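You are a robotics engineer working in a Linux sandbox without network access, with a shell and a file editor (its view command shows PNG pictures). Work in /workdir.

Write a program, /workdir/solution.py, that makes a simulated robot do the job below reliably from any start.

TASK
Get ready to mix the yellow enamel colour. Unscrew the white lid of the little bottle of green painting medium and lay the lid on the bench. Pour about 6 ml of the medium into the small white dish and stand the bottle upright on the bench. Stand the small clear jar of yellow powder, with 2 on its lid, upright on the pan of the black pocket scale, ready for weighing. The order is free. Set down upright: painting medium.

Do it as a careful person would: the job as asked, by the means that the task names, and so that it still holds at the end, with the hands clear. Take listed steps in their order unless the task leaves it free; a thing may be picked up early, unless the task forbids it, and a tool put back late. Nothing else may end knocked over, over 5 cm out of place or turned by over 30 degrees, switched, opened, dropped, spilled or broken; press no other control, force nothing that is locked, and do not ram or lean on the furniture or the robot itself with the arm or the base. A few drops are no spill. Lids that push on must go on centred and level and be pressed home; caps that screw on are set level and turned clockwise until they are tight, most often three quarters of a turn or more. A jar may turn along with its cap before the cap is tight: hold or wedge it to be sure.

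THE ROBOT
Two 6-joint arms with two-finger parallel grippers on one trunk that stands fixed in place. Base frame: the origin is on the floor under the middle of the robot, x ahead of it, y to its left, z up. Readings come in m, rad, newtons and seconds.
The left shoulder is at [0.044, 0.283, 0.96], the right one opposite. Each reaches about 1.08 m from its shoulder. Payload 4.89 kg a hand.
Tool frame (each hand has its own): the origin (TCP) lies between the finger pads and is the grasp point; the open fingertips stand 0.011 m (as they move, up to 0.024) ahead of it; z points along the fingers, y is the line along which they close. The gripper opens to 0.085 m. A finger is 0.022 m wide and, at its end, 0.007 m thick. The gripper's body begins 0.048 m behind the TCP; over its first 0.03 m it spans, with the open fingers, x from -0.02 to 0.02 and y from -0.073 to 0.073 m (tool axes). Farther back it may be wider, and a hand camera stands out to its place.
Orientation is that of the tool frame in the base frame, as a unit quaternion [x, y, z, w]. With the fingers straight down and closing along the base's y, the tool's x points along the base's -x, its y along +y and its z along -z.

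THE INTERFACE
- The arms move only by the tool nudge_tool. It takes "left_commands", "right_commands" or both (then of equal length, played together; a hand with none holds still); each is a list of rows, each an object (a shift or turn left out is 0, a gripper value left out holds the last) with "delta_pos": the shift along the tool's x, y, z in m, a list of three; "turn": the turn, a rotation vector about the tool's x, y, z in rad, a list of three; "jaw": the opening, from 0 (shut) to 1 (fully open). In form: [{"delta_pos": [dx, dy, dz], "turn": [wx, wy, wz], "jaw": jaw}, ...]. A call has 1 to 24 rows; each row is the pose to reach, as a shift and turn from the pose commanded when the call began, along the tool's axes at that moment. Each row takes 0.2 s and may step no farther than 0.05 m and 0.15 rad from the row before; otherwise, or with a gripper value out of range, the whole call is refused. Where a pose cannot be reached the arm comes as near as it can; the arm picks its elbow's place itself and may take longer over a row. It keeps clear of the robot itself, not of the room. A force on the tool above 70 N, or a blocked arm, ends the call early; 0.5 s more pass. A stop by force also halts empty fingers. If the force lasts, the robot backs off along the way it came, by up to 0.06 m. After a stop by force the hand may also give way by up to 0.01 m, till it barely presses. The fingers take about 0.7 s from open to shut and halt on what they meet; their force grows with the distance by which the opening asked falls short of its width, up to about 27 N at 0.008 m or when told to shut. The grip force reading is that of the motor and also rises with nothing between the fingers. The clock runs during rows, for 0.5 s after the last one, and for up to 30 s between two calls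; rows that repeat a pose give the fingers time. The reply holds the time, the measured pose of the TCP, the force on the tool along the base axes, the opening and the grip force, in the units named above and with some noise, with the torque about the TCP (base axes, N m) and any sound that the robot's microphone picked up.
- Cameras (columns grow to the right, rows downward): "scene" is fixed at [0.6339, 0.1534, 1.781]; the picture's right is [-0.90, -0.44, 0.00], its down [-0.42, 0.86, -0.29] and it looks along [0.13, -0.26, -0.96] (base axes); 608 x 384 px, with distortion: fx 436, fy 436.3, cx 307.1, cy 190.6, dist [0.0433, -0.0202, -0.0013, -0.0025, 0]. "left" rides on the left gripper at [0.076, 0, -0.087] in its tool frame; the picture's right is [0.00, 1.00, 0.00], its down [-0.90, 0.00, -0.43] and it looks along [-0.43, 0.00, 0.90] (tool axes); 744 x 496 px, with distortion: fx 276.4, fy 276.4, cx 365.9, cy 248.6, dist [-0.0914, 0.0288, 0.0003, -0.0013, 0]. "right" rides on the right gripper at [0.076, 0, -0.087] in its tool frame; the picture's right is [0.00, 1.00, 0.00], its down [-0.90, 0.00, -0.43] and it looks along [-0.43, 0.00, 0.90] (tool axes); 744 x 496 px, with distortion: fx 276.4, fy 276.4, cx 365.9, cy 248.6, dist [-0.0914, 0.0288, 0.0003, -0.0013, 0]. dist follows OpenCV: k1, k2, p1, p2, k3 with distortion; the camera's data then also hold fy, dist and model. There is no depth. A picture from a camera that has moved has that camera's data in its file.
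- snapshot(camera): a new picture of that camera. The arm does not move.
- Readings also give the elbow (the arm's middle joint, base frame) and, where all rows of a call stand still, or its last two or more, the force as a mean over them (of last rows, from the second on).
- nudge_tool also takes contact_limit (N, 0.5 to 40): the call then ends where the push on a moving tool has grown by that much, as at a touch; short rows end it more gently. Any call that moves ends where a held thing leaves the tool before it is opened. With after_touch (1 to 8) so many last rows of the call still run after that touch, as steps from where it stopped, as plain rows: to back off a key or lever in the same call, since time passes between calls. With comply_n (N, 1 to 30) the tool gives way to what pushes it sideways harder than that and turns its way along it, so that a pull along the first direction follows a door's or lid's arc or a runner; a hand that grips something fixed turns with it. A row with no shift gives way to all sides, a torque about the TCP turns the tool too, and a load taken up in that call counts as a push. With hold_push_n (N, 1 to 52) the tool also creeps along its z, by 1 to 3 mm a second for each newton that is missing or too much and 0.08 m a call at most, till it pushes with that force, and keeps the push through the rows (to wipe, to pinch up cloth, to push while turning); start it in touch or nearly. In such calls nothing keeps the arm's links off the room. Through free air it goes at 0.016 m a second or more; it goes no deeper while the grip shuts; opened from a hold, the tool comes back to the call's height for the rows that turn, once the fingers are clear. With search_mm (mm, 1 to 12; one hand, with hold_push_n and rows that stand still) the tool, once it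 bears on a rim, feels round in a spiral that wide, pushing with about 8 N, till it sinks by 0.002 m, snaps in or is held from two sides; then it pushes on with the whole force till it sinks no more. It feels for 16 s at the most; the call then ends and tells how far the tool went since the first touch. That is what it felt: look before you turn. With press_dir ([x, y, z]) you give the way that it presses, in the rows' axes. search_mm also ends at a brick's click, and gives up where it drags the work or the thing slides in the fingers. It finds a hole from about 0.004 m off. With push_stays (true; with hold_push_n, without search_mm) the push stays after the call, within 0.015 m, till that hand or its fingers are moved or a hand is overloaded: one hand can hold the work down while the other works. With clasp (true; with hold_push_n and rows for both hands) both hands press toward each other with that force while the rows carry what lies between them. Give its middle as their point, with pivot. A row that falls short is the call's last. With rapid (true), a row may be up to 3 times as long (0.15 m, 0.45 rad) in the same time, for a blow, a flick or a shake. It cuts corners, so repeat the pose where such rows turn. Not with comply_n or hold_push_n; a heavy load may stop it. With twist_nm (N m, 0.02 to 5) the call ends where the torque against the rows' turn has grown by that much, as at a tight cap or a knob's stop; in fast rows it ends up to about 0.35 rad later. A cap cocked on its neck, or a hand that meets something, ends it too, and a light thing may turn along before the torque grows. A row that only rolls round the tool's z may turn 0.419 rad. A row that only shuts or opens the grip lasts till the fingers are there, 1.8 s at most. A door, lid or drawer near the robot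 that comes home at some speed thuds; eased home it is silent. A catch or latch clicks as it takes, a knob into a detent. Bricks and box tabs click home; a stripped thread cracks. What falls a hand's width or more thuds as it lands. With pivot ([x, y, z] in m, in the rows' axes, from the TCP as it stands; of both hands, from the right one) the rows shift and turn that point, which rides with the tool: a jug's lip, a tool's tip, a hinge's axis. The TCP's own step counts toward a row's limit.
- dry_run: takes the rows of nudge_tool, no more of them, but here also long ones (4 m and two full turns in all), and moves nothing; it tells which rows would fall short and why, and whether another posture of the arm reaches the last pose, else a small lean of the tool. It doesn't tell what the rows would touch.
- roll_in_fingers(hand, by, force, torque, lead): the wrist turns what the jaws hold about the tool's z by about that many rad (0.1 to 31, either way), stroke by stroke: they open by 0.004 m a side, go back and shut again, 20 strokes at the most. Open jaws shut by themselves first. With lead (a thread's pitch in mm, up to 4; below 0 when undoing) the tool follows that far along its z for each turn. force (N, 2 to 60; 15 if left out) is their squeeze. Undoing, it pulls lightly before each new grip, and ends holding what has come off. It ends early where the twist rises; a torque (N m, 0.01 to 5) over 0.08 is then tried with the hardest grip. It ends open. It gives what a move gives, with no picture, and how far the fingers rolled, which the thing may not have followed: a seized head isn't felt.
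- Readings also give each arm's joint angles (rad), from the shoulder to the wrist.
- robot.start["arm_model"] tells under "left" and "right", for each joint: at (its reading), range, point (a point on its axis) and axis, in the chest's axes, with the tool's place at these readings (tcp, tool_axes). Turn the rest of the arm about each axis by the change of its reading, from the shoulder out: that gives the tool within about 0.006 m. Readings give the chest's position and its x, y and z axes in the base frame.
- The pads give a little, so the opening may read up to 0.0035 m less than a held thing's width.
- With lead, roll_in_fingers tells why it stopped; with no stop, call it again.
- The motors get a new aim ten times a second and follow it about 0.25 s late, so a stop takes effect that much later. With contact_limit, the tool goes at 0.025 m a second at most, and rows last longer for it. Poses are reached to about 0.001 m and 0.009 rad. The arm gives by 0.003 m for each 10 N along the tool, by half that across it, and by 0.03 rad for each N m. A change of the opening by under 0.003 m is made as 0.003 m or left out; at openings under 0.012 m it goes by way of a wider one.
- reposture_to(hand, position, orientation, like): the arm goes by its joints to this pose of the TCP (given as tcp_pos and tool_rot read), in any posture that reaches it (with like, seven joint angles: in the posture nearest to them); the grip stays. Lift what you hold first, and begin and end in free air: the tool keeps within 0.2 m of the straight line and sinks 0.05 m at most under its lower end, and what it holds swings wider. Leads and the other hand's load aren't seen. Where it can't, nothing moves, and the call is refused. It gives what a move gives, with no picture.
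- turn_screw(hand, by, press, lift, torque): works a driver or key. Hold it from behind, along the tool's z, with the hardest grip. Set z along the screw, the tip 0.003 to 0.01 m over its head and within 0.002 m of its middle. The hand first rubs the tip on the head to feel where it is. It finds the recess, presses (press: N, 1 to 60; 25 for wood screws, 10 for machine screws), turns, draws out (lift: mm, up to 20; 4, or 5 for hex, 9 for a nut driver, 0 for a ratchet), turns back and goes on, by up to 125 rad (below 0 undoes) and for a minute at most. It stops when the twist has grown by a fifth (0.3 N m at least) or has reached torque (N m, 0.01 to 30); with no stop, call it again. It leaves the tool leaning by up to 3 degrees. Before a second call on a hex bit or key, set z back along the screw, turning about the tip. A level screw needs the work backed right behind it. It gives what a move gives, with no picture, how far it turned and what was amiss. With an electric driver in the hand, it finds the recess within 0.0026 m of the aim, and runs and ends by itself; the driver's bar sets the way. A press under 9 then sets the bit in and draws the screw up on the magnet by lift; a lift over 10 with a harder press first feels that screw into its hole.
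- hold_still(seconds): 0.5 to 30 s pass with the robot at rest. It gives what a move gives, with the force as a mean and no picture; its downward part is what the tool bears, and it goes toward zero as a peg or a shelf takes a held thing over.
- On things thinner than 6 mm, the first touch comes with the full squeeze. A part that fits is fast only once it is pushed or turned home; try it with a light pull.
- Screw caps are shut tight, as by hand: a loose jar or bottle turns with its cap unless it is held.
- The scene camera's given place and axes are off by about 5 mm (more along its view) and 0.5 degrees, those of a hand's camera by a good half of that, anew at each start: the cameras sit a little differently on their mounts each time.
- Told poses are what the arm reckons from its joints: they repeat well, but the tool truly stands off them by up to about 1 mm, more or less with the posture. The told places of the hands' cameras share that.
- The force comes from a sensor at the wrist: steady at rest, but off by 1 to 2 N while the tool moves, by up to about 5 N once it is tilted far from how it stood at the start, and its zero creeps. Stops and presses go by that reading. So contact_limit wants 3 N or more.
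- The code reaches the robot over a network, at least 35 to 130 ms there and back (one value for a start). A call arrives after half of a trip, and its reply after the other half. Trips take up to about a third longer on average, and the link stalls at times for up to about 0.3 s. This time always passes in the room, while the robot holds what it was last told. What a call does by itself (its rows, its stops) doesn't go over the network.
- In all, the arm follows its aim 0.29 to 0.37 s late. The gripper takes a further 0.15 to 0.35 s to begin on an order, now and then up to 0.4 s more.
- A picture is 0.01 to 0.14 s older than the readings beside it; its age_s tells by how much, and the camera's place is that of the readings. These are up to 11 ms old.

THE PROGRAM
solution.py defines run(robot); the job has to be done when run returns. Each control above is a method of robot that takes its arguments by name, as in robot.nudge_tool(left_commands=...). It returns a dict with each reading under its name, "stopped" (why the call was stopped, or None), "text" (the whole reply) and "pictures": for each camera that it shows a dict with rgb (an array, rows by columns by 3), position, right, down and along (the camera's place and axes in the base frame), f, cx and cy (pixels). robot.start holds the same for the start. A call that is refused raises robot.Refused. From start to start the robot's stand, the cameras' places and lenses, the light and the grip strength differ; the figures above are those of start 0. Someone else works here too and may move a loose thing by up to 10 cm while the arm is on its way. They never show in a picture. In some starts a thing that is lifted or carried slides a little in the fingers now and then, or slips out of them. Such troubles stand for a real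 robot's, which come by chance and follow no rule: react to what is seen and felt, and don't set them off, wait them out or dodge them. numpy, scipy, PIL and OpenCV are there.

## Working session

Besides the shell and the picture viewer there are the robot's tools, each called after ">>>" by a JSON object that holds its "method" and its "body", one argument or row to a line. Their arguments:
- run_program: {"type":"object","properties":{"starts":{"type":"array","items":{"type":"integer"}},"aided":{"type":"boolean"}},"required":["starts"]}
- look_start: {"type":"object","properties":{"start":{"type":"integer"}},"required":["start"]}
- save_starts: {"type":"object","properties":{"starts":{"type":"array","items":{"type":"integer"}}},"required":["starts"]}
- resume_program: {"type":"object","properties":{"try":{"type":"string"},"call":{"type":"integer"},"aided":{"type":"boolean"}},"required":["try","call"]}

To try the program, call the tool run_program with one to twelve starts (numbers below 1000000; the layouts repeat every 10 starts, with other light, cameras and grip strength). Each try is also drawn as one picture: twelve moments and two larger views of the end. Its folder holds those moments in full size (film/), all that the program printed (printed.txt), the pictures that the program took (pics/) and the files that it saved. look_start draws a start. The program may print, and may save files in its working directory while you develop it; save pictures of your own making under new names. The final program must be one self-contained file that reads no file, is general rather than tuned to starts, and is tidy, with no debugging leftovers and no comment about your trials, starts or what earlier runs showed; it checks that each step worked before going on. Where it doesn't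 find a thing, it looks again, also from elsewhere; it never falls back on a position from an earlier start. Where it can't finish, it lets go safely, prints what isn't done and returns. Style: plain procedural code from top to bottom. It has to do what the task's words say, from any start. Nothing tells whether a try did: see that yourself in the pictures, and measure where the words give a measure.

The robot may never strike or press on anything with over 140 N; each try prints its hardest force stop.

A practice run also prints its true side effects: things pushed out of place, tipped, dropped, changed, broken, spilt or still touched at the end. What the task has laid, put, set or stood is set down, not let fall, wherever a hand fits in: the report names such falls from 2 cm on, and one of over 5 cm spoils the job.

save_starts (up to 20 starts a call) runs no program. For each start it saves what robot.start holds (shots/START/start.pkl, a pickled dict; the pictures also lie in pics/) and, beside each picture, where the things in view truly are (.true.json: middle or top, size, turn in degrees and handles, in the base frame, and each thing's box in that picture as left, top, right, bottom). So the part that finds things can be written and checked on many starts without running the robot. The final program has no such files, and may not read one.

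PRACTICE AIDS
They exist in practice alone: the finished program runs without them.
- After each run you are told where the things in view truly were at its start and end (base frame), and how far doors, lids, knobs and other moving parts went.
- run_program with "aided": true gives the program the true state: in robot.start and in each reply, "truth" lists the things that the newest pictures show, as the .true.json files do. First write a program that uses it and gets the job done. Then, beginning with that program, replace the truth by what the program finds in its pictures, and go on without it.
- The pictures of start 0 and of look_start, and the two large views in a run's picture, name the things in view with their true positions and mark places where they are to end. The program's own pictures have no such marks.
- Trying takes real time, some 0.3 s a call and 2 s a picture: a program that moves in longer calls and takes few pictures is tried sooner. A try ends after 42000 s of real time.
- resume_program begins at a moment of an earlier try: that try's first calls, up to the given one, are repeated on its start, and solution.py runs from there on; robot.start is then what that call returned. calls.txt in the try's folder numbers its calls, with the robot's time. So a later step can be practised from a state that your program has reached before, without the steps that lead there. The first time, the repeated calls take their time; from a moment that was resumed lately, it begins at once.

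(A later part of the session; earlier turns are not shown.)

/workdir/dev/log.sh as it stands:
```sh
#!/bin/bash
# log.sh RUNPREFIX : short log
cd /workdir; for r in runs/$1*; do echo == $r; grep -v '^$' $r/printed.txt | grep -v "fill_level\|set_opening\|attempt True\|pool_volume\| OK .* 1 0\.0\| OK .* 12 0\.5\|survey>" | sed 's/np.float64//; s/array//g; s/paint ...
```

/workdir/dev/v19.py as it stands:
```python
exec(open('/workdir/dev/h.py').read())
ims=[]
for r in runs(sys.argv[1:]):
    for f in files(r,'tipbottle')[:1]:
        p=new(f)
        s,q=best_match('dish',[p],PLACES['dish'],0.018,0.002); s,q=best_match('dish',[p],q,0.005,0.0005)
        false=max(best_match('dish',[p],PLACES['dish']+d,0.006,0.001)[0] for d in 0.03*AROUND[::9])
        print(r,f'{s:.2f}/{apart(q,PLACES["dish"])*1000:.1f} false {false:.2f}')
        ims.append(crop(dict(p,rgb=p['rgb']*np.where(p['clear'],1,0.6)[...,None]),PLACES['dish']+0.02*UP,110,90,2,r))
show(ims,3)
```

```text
truly, at the end (base frame, m): painting medium bottle middle [0.75, 0.03, 0.825], turned -89.0 degrees; white mixing dish middle [0.85, -0.11, 0.81], turned -90.0 degrees; work bench top [0.93, 0.2, 0.8], turned -90.0 degrees; yellow powder jar middle [0.731, -0.33, 0.828], turned -89.0 degrees; scale pan top [0.735, -0.33, 0.819], turned -90.0 degrees; distilled water bottle lid middle [0.695, -0.59, 0.93], turned -90.0 degrees; jar lid middle [0.731, -0.33, 0.834], turned -89.0 degrees; distilled water bottle middle [0.695, -0.59, 0.867], turned -90.0 degrees; firing timer middle [0.73, -0.47, 0.81], turned -90.0 degrees; timer dial middle [0.746, -0.481, 0.827], turned to 0.0 degrees (shut 0.0, open 300.0); timer start key middle [0.758, -0.446, 0.819], slid to -0.0 (shut 0.0, open 0.002); pocket scale middle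 [0.755, -0.33, 0.809], turned -90.0 degrees; sky blue paint pot lid middle [0.715, -0.172, 0.827], turned -90.0 degrees; scale power key middle [0.801, -0.362, 0.815], slid to -0.0 (shut 0.0, open 0.002); sky blue paint pot middle [0.715, -0.172, 0.815], turned -90.0 degrees
truly, parts that move: scale tare key slides from 0 (shut) to 2 (open) mm: -0 at the start, -0 to -0 on the way, -0 at the end; timer start key slides from 0 (shut) to 2 (open) mm: -0 at the start, -0 to -0 on the way, -0 at the end; timer dial turns from 0 (shut) to 300 (open) degrees: 0 at the start, 0 to 0 on the way, 0 at the end; scale power key slides from 0 (shut) to 2 (open) mm: -0 at the start, -0 to -0 on the way, -0 at the end
















































































































































































































































































































































































































































































































































































































































































































































































































































































































































































































































































































































































































































































































































































































































































































































































































































































































































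





























































































































































































































































































































































































































































































































































































































































































































































 END 450.7 [True, True, True, 'L37.0', 'S0.3', 'S0.0', 'L25.1', 6.0, 6.0, 6.19, True]

start 31: the program ran to its end; ended at 420 s after 213 calls; force stops 0; side effects: none; picture: runs/031_start31/film.png
truly, at the start (base frame, m): painting medium bottle middle [0.65, 0.03, 0.825], turned -90.0 degrees; white mixing dish middle [0.75, -0.11, 0.81], turned -90.0 degrees; work bench top [0.83, 0.2, 0.8], turned -90.0 degrees; yellow powder jar middle [0.731, 0.167, 0.809], turned -90.0 degrees; scale pan top [0.635, -0.33, 0.819], turned -90.0 degrees; sky blue paint pot lid middle [0.615, -0.172, 0.827], turned -90.0 degrees; leaf green paint pot lid middle [0.615, -0.116, 0.827], turned -90.0 degrees; sky blue paint pot middle [0.615, -0.172, 0.815], turned -90.0 degrees; red paint pot lid middle [0.615, -0.06, 0.827], turned -90.0 degrees; leaf green paint pot middle [0.615, -0.116, 0.815], turned -90.0 degrees; mixing spatula middle [0.568, 0.098, 0.804], turned -92.0 degrees; powder spoon middle [0.6, 0.101, 0.803],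 turned -86.0 degrees; painting medium bottle lid middle [0.65, 0.03, 0.846], turned -90.0 degrees; red paint pot middle [0.615, -0.06, 0.815], turned -90.0 degrees; pocket scale middle [0.655, -0.33, 0.809], turned -90.0 degrees; blue mixing dish middle [0.725, -0.175, 0.81], turned -90.0 degrees
truly, at the end (base frame, m): painting medium bottle middle [0.648, 0.024, 0.825], turned -39.0 degrees; white mixing dish middle [0.75, -0.11, 0.81], turned -90.0 degrees; work bench top [0.83, 0.2, 0.8], turned -90.0 degrees; yellow powder jar middle [0.629, -0.33, 0.828], turned -90.0 degrees; scale pan top [0.635, -0.33, 0.819], turned -90.0 degrees; distilled water bottle lid middle [0.595, -0.59, 0.93], turned -90.0 degrees; jar lid middle [0.629, -0.33, 0.834], turned -90.0 degrees; distilled water bottle middle [0.595, -0.59, 0.867], turned -90.0 degrees; timer dial middle [0.646, -0.481, 0.827], turned to 0.0 degrees (shut 0.0, open 300.0); firing timer middle [0.63, -0.47, 0.81], turned -90.0 degrees; timer start key middle [0.658, -0.446, 0.819], slid to -0.0 (shut 0.0, open 0.002); pocket scale middle [0.655, -0.33, 0.809], turned -90.0 degrees; scale power key middle [0.701, -0.362, 0.815], slid to -0.0 (shut 0.0, open 0.002); sky blue paint pot lid middle [0.615, -0.172, 0.827], turned -90.0 degrees; scale tare key middle [0.701, -0.298, 0.815], slid to -0.0 (shut 0.0, open 0.002); clear flux jar lid middle [0.74, 0.515, 0.839], turned -90.0 degrees
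truly, parts that move: scale tare key slides from 0 (shut) to 2 (open) mm: -0 at the start, -0 to -0 on the way, -0 at the end; scale power key slides from 0 (shut) to 2 (open) mm: -0 at the start, -0 to -0 on the way, -0 at the end; timer start key slides from 0 (shut) to 2 (open) mm: -0 at the start, -0 to -0 on the way, -0 at the end; timer dial turns from 0 (shut) to 300 (open) degrees: 0 at the start, 0 to 0 on the way, 0 at the end





































































































































































































































































































































































































































































































































































































































































































































































































































































































































































































































































































































































































































































































































































































































































































































































































































































































































































































































































































































































































































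






































































































































































































































































































































































































































































 END 420.2 [True, True, True, 'L37.4', 'S0.4', 'S0.0', 'L25.1', 5.45, 5.82, 5.82, True]

start 32: the program ran to its end; ended at 447 s after 222 calls; force stops 0; side effects: none; picture: runs/031_start32/film.png
truly, at the start (base frame, m): painting medium bottle middle [0.7, 0.08, 0.825], turned -90.0 degrees; white mixing dish middle [0.8, -0.06, 0.81], turned -90.0 degrees; work bench top [0.88, 0.25, 0.8], turned -90.0 degrees; yellow powder jar middle [0.781, 0.217, 0.809], turned -90.0 degrees; scale pan top [0.685, -0.28, 0.819], turned -90.0 degrees; sky blue paint pot lid middle [0.665, -0.122, 0.827], turned -90.0 degrees; pocket scale middle [0.705, -0.28, 0.809], turned -90.0 degrees; scale tare key middle [0.751, -0.248, 0.815], slid to -0.0 (shut 0.0, open 0.002); scale power key middle [0.751, -0.312, 0.815], slid to -0.0 (shut 0.0, open 0.002); sky blue paint pot middle [0.665, -0.122, 0.815], turned -90.0 degrees; timer start key middle [0.708, -0.396, 0.819], slid to -0.0 (shut 0.0, open 0.002); distilled water bottle lid middle [0.645, -0.54, 0.93], turned -90.0 degrees; leaf green paint pot lid middle [0.665, -0.066, 0.827], turned -90.0 degrees; mixing spatula middle [0.618, 0.147, 0.804], turned -92.0 degrees; timer dial middle [0.696, -0.431, 0.827], turned to 0.0 degrees (shut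 0.0, open 300.0); powder spoon middle [0.65, 0.151, 0.803], turned -86.0 degrees
truly, at the end (base frame, m): painting medium bottle middle [0.699, 0.08, 0.825], turned -90.0 degrees; white mixing dish middle [0.8, -0.06, 0.81], turned -90.0 degrees; work bench top [0.88, 0.25, 0.8], turned -90.0 degrees; yellow powder jar middle [0.684, -0.28, 0.828], turned -90.0 degrees; scale pan top [0.685, -0.28, 0.819], turned -90.0 degrees; distilled water bottle lid middle [0.645, -0.54, 0.93], turned -90.0 degrees; distilled water bottle middle [0.645, -0.54, 0.867], turned -90.0 degrees; timer dial middle [0.696, -0.431, 0.827], turned to 0.0 degrees (shut 0.0, open 300.0); firing timer middle [0.68, -0.42, 0.81], turned -90.0 degrees; jar lid middle [0.684, -0.28, 0.834], turned -90.0 degrees; timer start key middle [0.708, -0.396, 0.819], slid to -0.0 (shut 0.0, open 0.002); pocket scale middle [0.705, -0.28, 0.809], turned -90.0 degrees; mixing spatula middle [0.618, 0.147, 0.804], turned -92.0 degrees; powder spoon middle [0.65, 0.151, 0.803], turned -86.0 degrees; scale power key middle [0.751, -0.312, 0.815], slid to -0.0 (shut 0.0, open 0.002); sponge middle [0.75, -0.53, 0.816]
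truly, parts that move: scale tare key slides from 0 (shut) to 2 (open) mm: -0 at the start, -0 to -0 on the way, -0 at the end; scale power key slides from 0 (shut) to 2 (open) mm: -0 at the start, -0 to -0 on the way, -0 at the end; timer start key slides from 0 (shut) to 2 (open) mm: -0 at the start, -0 to -0 on the way, -0 at the end; timer dial turns from 0 (shut) to 300 (open) degrees: 0 at the start, 0 to 0 on the way, 0 at the end





































































































































































































































































































































































































































































































































































































































































































































































































































































































































































































































































































































































































































































































































































































































































































































































































































































































































































































































































































































































































































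






































































































































































































































































































































































































































































 END 447.4 [True, True, True, 'L37.2', 'S0.0', 'S0.0', 'L24.8', 5.82, 5.82, 5.82, True]

start 33: the program ran to its end; ended at 442 s after 222 calls; force stops 0; side effects: none; picture: runs/031_start33/film.png
truly, at the start (base frame, m): painting medium bottle middle [0.75, 0.03, 0.825], turned -90.0 degrees; white mixing dish middle [0.85, -0.11, 0.81], turned -90.0 degrees; work bench top [0.93, 0.2, 0.8], turned -90.0 degrees; yellow powder jar middle [0.831, 0.167, 0.809], turned -90.0 degrees; scale pan top [0.735, -0.33, 0.819], turned -90.0 degrees; sky blue paint pot lid middle [0.715, -0.172, 0.827], turned -90.0 degrees; leaf green paint pot lid middle [0.715, -0.116, 0.827], turned -90.0 degrees; sky blue paint pot middle [0.715, -0.172, 0.815], turned -90.0 degrees; red paint pot lid middle [0.715, -0.06, 0.827], turned -90.0 degrees; leaf green paint pot middle [0.715, -0.116, 0.815], turned -90.0 degrees; red paint pot middle [0.715, -0.06, 0.815], turned -90.0 degrees; mixing spatula middle [0.668, 0.098, 0.804], turned -92.0 degrees; painting medium bottle lid middle [0.75, 0.03, 0.846], turned -90.0 degrees; powder spoon middle [0.7, 0.101, 0.803], turned -86.0 degrees; pocket scale middle [0.755, -0.33, 0.809], turned -90.0 degrees; scale tare key middle [0.801, -0.298, 0.815], slid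 to -0.0 (shut 0.0, open 0.002)
truly, at the end (base frame, m): painting medium bottle middle [0.749, 0.031, 0.825], turned -88.0 degrees; white mixing dish middle [0.85, -0.11, 0.81], turned -90.0 degrees; work bench top [0.93, 0.2, 0.8], turned -90.0 degrees; yellow powder jar middle [0.734, -0.331, 0.828], turned -90.0 degrees; scale pan top [0.735, -0.33, 0.819], turned -90.0 degrees; jar lid middle [0.734, -0.331, 0.834], turned -90.0 degrees; distilled water bottle middle [0.695, -0.59, 0.867], turned -90.0 degrees; firing timer middle [0.73, -0.47, 0.81], turned -90.0 degrees; timer dial middle [0.746, -0.481, 0.827], turned to 0.0 degrees (shut 0.0, open 300.0); timer start key middle [0.758, -0.446, 0.819], slid to -0.0 (shut 0.0, open 0.002); pocket scale middle [0.755, -0.33, 0.809], turned -90.0 degrees; sky blue paint pot lid middle [0.715, -0.172, 0.827], turned -90.0 degrees; scale power key middle [0.801, -0.362, 0.815], slid to -0.0 (shut 0.0, open 0.002); sky blue paint pot middle [0.715, -0.172, 0.815], turned -90.0 degrees
truly, parts that move: scale tare key slides from 0 (shut) to 2 (open) mm: -0 at the start, -0 to -0 on the way, -0 at the end; scale power key slides from 0 (shut) to 2 (open) mm: -0 at the start, -0 to -0 on the way, -0 at the end; timer start key slides from 0 (shut) to 2 (open) mm: -0 at the start, -0 to -0 on the way, -0 at the end; timer dial turns from 0 (shut) to 300 (open) degrees: 0 at the start, 0 to 0 on the way, 0 at the end































































































































































































































































































































































































































































































































































































































































































































































































































































































































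













































































































































































































































































































































































































































































































































































































































































































































































































































































































































































































































































































































































































































































































































































































































































































































































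 END 442.0 [True, True, True, 'L37.1', 'S0.9', 'S1.8', 'L23.9', 6.0, 6.19, 6.37, True]
```

```bash
cd /workdir; dev/log.sh 031 | grep -v "gauge\|unscrew>move\|slide 0\|END"; python3 dev/v13.py 031 | cut -c1-90; python3 dev/v19.py 031
```

```text
== runs/031_start26
386.6 plan_pour (([-105.1, -95.1, -93.1]), ([43.1, 68.6]))
== runs/031_start27
326.3 plan_pour (([-95.3, -95.3, -95.3]), ([42.4, 68.3]))
 TRUTH 348.5 pour_dose>pour_once>stand_bottle>carry_bottle | bottle [0.65 0.032 0.835] tilt 0 yaw -86.0 ['left'] [ 1.9 0.2 10.4]
== runs/031_start28
367.2 plan_pour (([-95.2, -95.2, -95.2]), ([42.9, 68.5]))
== runs/031_start29
374.2 plan_pour (([-104.8, -94.8, -92.8]), ([43.3, 68.7]))
== runs/031_start30
381.0 plan_pour (([-104.7, -94.7, -92.7]), ([43.3, 68.7]))
== runs/031_start31
353.9 plan_pour (([-95., -97., -95.]), ([42.4, 68.3]))
== runs/031_start32
377.8 plan_pour (([-95.4, -95.4, -95.4]), ([42.9, 68.5]))
== runs/031_start33
 TRUTH 331.4 open_bottle>carry_over | bottle lid [ 0.77 -0.138 0.829] tilt 0 yaw -133.0 ['right'] [ 0.4 -0.6 15.8]
373.2 plan_pour (([-105., -95., -93.]), ([43.1, 68.6]))
391.0 slide 1.8
031_start26 [[2.6, 36.7, 24.4], [2.3, 25.0, 24.6]] poured 5.74 [5.63 5.82 5.28] ['37.1', '
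031_start27 [[1.3, 35.7, 24.7], [1.0, 23.4, 24.9]] poured 6.06 [6.   5.82 5.82] ['37.4', '
031_start28 [[1.9, 36.4, 24.5], [1.9, 24.0, 24.5]] poured 6.06 [5.63 5.82 5.28] ['37.2', '
031_start29 [[2.3, 36.5, 24.3], [2.2, 24.1, 24.6]] poured 6.06 [5.63 5.63 6.  ] ['37.0', '
031_start30 [[1.7, 36.2, 24.9], [1.7, 23.9, 24.7]] poured 6.04 [6.   6.   5.82] ['37.0', '
031_start31 [[1.1, 35.5, 24.7], [0.6, 23.4, 24.8]] poured 5.94 [5.45 5.45 5.63] ['37.4', '
031_start32 [[0.6, 35.1, 24.8], [0.3, 22.9, 25.2]] poured 5.99 [5.82 5.82 6.  ] ['37.2', '
031_start33 [[1.2, 35.2, 24.5], [1.5, 22.7, 24.5]] poured 6.16 [6.   6.19 6.37] ['37.1', '
031_start26 0.70/1.8 false 0.12
031_start27 0.69/0.5 false 0.15
031_start28 0.70/0.7 false 0.14
031_start29 0.75/1.1 false 0.15
031_start30 0.71/1.0 false 0.13
031_start31 0.71/1.5 false 0.13
031_start32 0.72/2.2 false 0.15
031_start33 0.71/1.1 false 0.16
```

```bash
cd /workdir; ls; ls dev runs | tail -60; cat dev/build.sh; wc -l src/*.py
```

```text
__pycache__
dev
pics
runs
shots
solution.py
src
start0
004_start1
005_start1
006_start1
007_start1
008_start0
008_start2
008_start3
008_start4
009_start2
010_start2
011_start2
012_start2
013_start5
013_start6
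013_start7
014_start10
014_start11
014_start12
014_start13
014_start14
014_start15
014_start8
014_start9
015_start14
016_start14
017_start14
018_start14
019_start14
020_start14
021_start14
022_start14
022_start8
022_start9
023_start9
024_start16
024_start17
024_start18
024_start19
025_start20
025_start21
025_start22
025_start23
025_start24
025_start25
026_start20
026_start21
027_start20
027_start21
028_start24
029_start23
030_start26
030_start27
031_start26
031_start27
031_start28
031_start29
031_start30
031_start31
031_start32
031_start33
#!/bin/bash
# build.sh [dev]
cd /workdir/src
if [ "$1" = dev ]; then cat [a-z]_*.py > ../solution.py; else cat [a-y]_*.py > ../solution.py; fi
python3 -m py_compile ../solution.py && wc -l ../solution.py
  122 src/a_head.py
  134 src/b_cam.py
   68 src/c_see.py
  162 src/d_find.py
  227 src/e_plan.py
   69 src/f_move.py
  421 src/g_task.py
   69 src/z_dev.py
 1272 total
```

```bash
cd /workdir; cat src/a_head.py src/b_cam.py src/c_see.py
```

```text
"""Gets the yellow enamel colour ready for mixing.

The jar of yellow powder goes onto the pan of the scale. Then the left hand holds the
bottle of medium while the right hand unscrews the lid and lays it down, and the left
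hand pours the dose into the white dish and stands the bottle on the bench.

Lengths are in metres, angles in radians and volumes in millilitres. The place of a
thing is the middle of its foot.
"""
import itertools
import math

import cv2
import numpy as np
from scipy import ndimage
from scipy.optimize import least_squares
from scipy.sparse import coo_matrix, csgraph
from scipy.spatial.transform import Rotation

DOSE, DOSE_SLACK = 6.0, 0.9

BOTTLE_RADIUS, BOTTLE_HEIGHT, BORE_RADIUS, BOTTLE_FLOOR = 0.014, 0.050, 0.0125, 0.002
LID_RADIUS, LID_HEIGHT, LID_TOP, LID_PITCH = 0.016, 0.011, 0.052, 0.0025
JAR_RADIUS, JAR_HEIGHT, POWDER_RADIUS, POWDER_MIDDLE = 0.0185, 0.018, 0.0165, 0.005
DISH_RADIUS, DISH_HEIGHT, DISH_FLOOR, DISH_FLOOR_RADIUS, DISH_FLARE = 0.025, 0.020, 0.005, 0.014, 0.556
SCALE_LENGTH, SCALE_WIDTH, SCALE_HEIGHT, PAN_HEIGHT, PAN_OFFSET = 0.135, 0.095, 0.015, 0.019, 0.020
SIZES = {"bottle": (LID_RADIUS, LID_TOP), "open bottle": (BOTTLE_RADIUS, BOTTLE_HEIGHT),
         "lid": (LID_RADIUS, LID_HEIGHT), "jar": (JAR_RADIUS, JAR_HEIGHT),
         "dish": (DISH_RADIUS, DISH_HEIGHT), "pan": (SCALE_WIDTH / 2, PAN_HEIGHT)}
ML_PER_METRE = 1e6 * math.pi * BORE_RADIUS ** 2

POUR_HEAD = 0.0024   # how high the medium still stands over the lip when the bottle is tipped back
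POUR_SHORT = 0.008   # the lip stays this far short of the dish's middle, as the stream runs ahead
POUR_ROWS = 5        # how long the bottle is tipped
POUR_GAP = 0.0045    # room under the tipped bottle
CARRY_GAP = 0.012    # room under a carried thing
HAND_GAP = 0.008     # room under the hand that carries it
SIDE_HEADING, SIDE_LEAN = math.radians(-103), math.radians(69)
SIDE_OPENING, STAND_OFF = 0.048, 0.06
TOP_PLAY = 0.018     # how much wider than a thing the fingers open to take it from above

# The left hand's poses for looking round (x, y, height, heading, lean); the right hand mirrors them.
LOOKOUTS = ((0.66, 0.24, 0.23, 180, -25), (0.76, 0.16, 0.24, 180, 0), (0.72, 0.06, 0.22, 140, -20),
            (0.73, 0.10, 0.20, 90, 20), (0.77, 0.20, 0.20, 235, 20), (0.82, 0.20, 0.22, 265, 35))

FULL_OPENING = 0.085
MAP_CELL = 0.003
UP = np.array([0.0, 0.0, 1.0])
LEVEL = np.array([1.0, 1.0, 0.0])
SIDE = {"left": 1, "right": -1}

NOW = {}     # the newest readings
WORLD = {}   # what has been measured of the cameras and the bench
PLACES = {}  # where each thing of the job was last seen or put


# ---------------------------------------------------------------- geometry

def toward(heading):
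    """The level unit vector of a heading, or of each of several."""
    return np.stack([np.cos(heading), np.sin(heading), np.zeros_like(heading)], -1)


def turned(vector):
    return cv2.Rodrigues(np.array(vector, float))[0]


def turn_between(first, second):
    """The rotation vector, in the first axes, that leads to the second."""
    return Rotation.from_matrix(first.T @ second).as_rotvec()


def apart(a, b):
    """The distance between places, seen from above."""
    return np.linalg.norm((a - b) * LEVEL, axis=-1)


def at_height(position, height):
    return position * LEVEL + height * UP


def tool_axes(heading, lean=0.0):
    """Fingers that lean from straight down toward the heading, the camera on that side."""
    z = math.sin(lean) * toward(heading) - math.cos(lean) * UP
    x = math.cos(lean) * toward(heading) + math.sin(lean) * UP
    return np.column_stack([x, np.cross(z, x), z])


def note(reply):
    NOW.update(reply)
    return reply


def pose(hand):
    return np.array(NOW[hand + "_tcp_pos"], float), Rotation.from_quat(NOW[hand + "_tool_rot"]).as_matrix()


def opening(hand):
    return NOW[hand + "_grip_width"]


AROUND = toward(np.linspace(0, 2 * math.pi, 72, endpoint=False))
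DOWN = tool_axes(math.pi)


def between(first, last, share):
    """Axes on the way from the first to the last. They turn by way of the rest pose, so the wrist never winds up."""
    return DOWN @ turned((1 - share) * turn_between(DOWN, first) + share * turn_between(DOWN, last))


def line(start, goal, step=0.035, turn=0.12):
    """Poses from one to another, without the first."""
    swing = np.linalg.norm(turn_between(DOWN, goal[1]) - turn_between(DOWN, start[1]))
    count = math.ceil(max(np.linalg.norm(goal[0] - start[0]) / step, swing / turn, 1))
    return [(start[0] + share * (goal[0] - start[0]), between(start[1], goal[1], share))
            for share in np.arange(1, count + 1) / count]


def path(corners, step=0.035, turn=0.12):
    return [one for start, goal in zip(corners, corners[1:]) for one in line(start, goal, step, turn)]


# ---------------------------------------------------------------- cameras

def project(picture, points):
    seen = (points - picture["place"]) @ picture["axes"] @ picture["lens"].T
    return seen[..., :2] / np.maximum(seen[..., 2:], 1e-6)


def rays(picture, pixels):
    pixels = np.concatenate([pixels, np.ones_like(pixels[..., :1])], -1)
    return pixels @ np.linalg.inv(picture["lens"]).T @ picture["axes"].T


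def sample(picture, image, points):
    """The values of a one-channel image where the points show; NaN where they don't."""
    pixels = project(picture, points)
    image = np.where(picture["clear"], image, np.nan)
    return ndimage.map_coordinates(image, [pixels[..., 1], pixels[..., 0]], order=1, cval=np.nan)


def develop(shot, camera):
    """Takes the distortion out of a shot and marks what the fingers leave clear."""
    lens = np.array([[shot["f"], 0, shot["cx"]], [0, shot.get("fy", shot["f"]), shot["cy"]], [0, 0, 1]])
    rows, columns = shot["rgb"].shape[:2]
    maps = cv2.initUndistortRectifyMap(lens, np.array(shot.get("dist", np.zeros(5))), None, lens,
                                       (columns, rows), cv2.CV_32FC1)
    picture = {"rgb": cv2.remap(shot["rgb"].astype(np.float32), *maps, cv2.INTER_CUBIC).clip(1, 255),
               "clear": np.ones((rows, columns), bool), "lens": lens, "place": np.array(shot["position"]),
               "axes": np.column_stack([shot["right"], shot["down"], shot["along"]])}
    if camera in SIDE:
        position, axes = pose(camera)
        eye = (picture["place"] - position) @ axes
        sight = rays(picture, np.dstack(np.meshgrid(np.arange(columns), np.arange(rows)))) @ axes
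        passes = eye + sight * (0.012 - eye[0]) / np.minimum(sight[..., :1], -1e-6)
        aside = abs(passes[..., 1]) - opening(camera) / 2
        behind = fingertip(opening(camera)) - passes[..., 2]
        picture["clear"] = ((behind < -0.009) | (aside > 0.02 + 0.6 * behind)
                            | (aside < -0.13 * opening(camera)) & (behind < 0.045))
    return picture


def fingertip(width):
    """How far the fingertips stand ahead of the TCP at an opening."""
    return 0.024 - 0.013 * (width / FULL_OPENING) ** 2.5


def remount(picture, error):
    """The picture with its camera shifted and turned in its own axes."""
    return dict(picture, place=picture["place"] + picture["axes"] @ error[:3],
                axes=picture["axes"] @ turned(error[3:]))


def crossing(first, first_pixels, second, second_pixels):
    """Where pairs of rays meet, by how much they miss each other, and how far off that is."""
    u, v = rays(first, first_pixels), rays(second, second_pixels)
    normal = np.cross(u, v)
    size = np.linalg.norm(normal, axis=1) + 1e-9
    base = second["place"] - first["place"]
    depths = np.array([(np.cross(base, w) * normal).sum(1) / size ** 2 for w in (v, u)])
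    return first["place"] + depths[0][:, None] * u, normal @ base / size, depths


def match_views(pictures, farthest):
    """For each two pictures, their numbers and the pixels at which they show the same points."""
    sift = cv2.SIFT_create(contrastThreshold=0.02, enable_precise_upscale=True)
    features = []
    for picture in pictures:
        grey = cv2.normalize(picture["rgb"].mean(2), None, 0, 255, cv2.NORM_MINMAX, cv2.CV_8U)
        marks = [mark for mark in sift.detect(grey, picture["clear"].astype(np.uint8)) if mark.size < 12]
        marks, looks = sift.compute(grey, marks)
        features.append((np.array([mark.pt for mark in marks]), looks))
    pairs = []
    for i, j in itertools.combinations(range(len(pictures)), 2):
        if min(len(features[i][0]), len(features[j][0])) < 2:
            continue
        matches = [best for best, rival in cv2.BFMatcher().knnMatch(features[i][1], features[j][1], 2)
                   if best.distance < 0.8 * rival.distance]
        here = features[i][0][[match.queryIdx for match in matches]]
        there = features[j][0][[match.trainIdx for match in matches]]
        _, miss, depths = crossing(pictures[i], here, pictures[j], there)
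        good = (abs(miss) < 0.015) & (depths.min(0) > 0.14) & (depths.max(0) < farthest)
        pairs.append((i, here[good], j, there[good]))
    if sum(len(pair[1]) for pair in pairs) < 5:
        raise RuntimeError("the cameras show too little of the bench")
    return pairs


def calibrate(pictures):
    """The error of a camera's mount that makes its views agree, and the points they share."""
    pairs = match_views(pictures, 0.55)

    def crossings(error):
        views = [remount(picture, error) for picture in pictures]
        return [crossing(views[i], here, views[j], there) for i, here, j, there in pairs]

    def misses(error):
        pixels = [miss / np.hypot(*depths) * pictures[0]["lens"][0, 0] for _, miss, depths in crossings(error)]
        return np.concatenate(pixels + [error[:3] / 0.01, error[3:] / 0.02])

    error = np.zeros(6)
    for slack in (2.0, 0.3):
        error = least_squares(misses, error, loss="cauchy", f_scale=slack, x_scale=0.003).x
    points = np.vstack([found[0] for found in crossings(error)])
    return error, points[abs(misses(error)[:-6]) < 0.5]


def top_view(picture, corner, shape, cell, image=None):
    """A level plane as seen from straight above (rows along x, columns along y), and where it shows."""
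    plane = np.column_stack([[0, cell, 0], [cell, 0, 0], corner - picture["place"]])
    warp = picture["lens"] @ picture["axes"].T @ plane
    flags = cv2.WARP_INVERSE_MAP | cv2.INTER_LINEAR
    view = cv2.warpPerspective(picture["rgb"] if image is None else image, warp, shape[::-1], flags=flags,
                               borderMode=cv2.BORDER_REPLICATE)
    shows = cv2.warpPerspective(picture["clear"].astype(np.uint8), warp, shape[::-1], flags=flags)
    ahead = warp[2, 1] * np.arange(shape[0])[:, None] + warp[2, 0] * np.arange(shape[1]) + warp[2, 2]
    return view, (shows > 0) & (ahead > 0)


def snapshot(robot, hand):
    note(robot.hold_still(seconds=0.5))
    return develop(note(robot.snapshot(camera=hand))["pictures"][hand], hand)


def correct(picture, hand):
    """Takes the mount's error and the colour cast out, so that the bench comes out near (1, 1, 1)."""
    rgb = picture["rgb"] / WORLD[hand + " cast"]
    grey = rgb.mean(2)[picture["clear"]]
    exposure = np.median(grey[grey > 0.65 * np.percentile(grey, 70)])
    return dict(remount(picture, WORLD[hand + " mount"]), rgb=rgb / exposure)


def look(robot, hand):
    return correct(snapshot(robot, hand), hand)


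# ---------------------------------------------------------------- seeing

def brightness(rgb):
    return np.log(rgb.mean(-1) + 0.1)


def greenness(rgb):
    return (rgb[..., 1] - np.maximum(rgb[..., 0], rgb[..., 2])) / (rgb[..., 1] + 0.1)


def yellowness(rgb):
    """Positive for yellow, negative for tan, orange and green."""
    red, green, blue = rgb[..., 0], rgb[..., 1], rgb[..., 2]
    return (green - blue - 2 * abs(red - green - 0.35 * (green - blue))) / (green + 0.1)


def disc(radius, cell):
    span = np.arange(-round(radius / cell), round(radius / cell) + 1) * cell
    return (np.hypot(span[:, None], span) <= radius + cell / 4).astype(np.uint8)


def disc_mean(image, radius, cell):
    kernel = disc(radius, cell)
    return cv2.filter2D(image.astype(np.float32), -1, kernel / kernel.sum())


def clutter(picture):
    """1 where a picture shows something other than wide, smooth, grey bench."""
    logs = np.log(cv2.GaussianBlur(picture["rgb"], (0, 0), 1.0) + 0.1)
    grey = logs.mean(2)
    edges = np.hypot(cv2.Sobel(grey, -1, 1, 0), cv2.Sobel(grey, -1, 0, 1)) / 8
    tint = np.hypot(logs[..., 0] - logs[..., 1], logs[..., 2] - logs[..., 1])
    marked = ((edges > 0.028) | (tint > 0.12) | (grey < -0.5)).astype(np.uint8)
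    marked = cv2.morphologyEx(marked, cv2.MORPH_CLOSE, np.ones((5, 5))) > 0
    patches, _ = ndimage.label(~marked)
    marked |= np.bincount(patches.ravel())[patches] < 0.03 * patches.size
    return marked.astype(np.float32)


def map_bench(pictures):
    """Maps where the bench is bare, and how tall things stand, by the height at which the views agree on edges."""
    corner, shape = WORLD["grid"][0, 0], WORLD["grid"].shape[:2]

    def level_views(images, height):
        return map(np.array, zip(*(top_view(picture, corner + height * UP, shape, MAP_CELL, image)
                                   for picture, image in zip(pictures, images))))

    views, shows = level_views([clutter(picture) for picture in pictures], 0)
    patches, _ = ndimage.label(ndimage.binary_opening((views * shows).sum(0) < 0.79 * shows.sum(0), iterations=2))
    bare = patches == 1 + np.bincount(patches.ravel())[1:].argmax()
    edge = (bare.mean(1) > 0.3).argmax() + 2
    bare[:edge] = False

    greys = [brightness(cv2.GaussianBlur(picture["rgb"], (0, 0), 1.2)) for picture in pictures]
    heights, agreement = np.arange(0.002, 0.12, 0.004), []
    for height in heights:
        views, shows = level_views(greys, height)
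        slopes = np.gradient(views, axis=1) + 1j * np.gradient(views, axis=2)
        common = (slopes / (abs(slopes) + 0.03) * shows).sum(0) / np.maximum(shows.sum(0), len(pictures) / 2)
        agreement.append(cv2.blur(abs(common) ** 2, (5, 5)) * (1 - 2.5 * height))
    tall = ndimage.median_filter(heights[np.argmax(agreement, 0)] * (np.max(agreement, 0) > 0.17), 7)
    tall[:edge] = 0
    for name in ("jar", "bottle", "dish"):
        beyond = apart(WORLD["grid"], PLACES[name]) - SIZES[name][0]
        bare[beyond < 0.01], tall[beyond < 0.025] = True, 0
    WORLD.update(bare=bare, tall=cv2.dilate(tall * ~bare, disc(0.024, MAP_CELL)) * ~bare)
```

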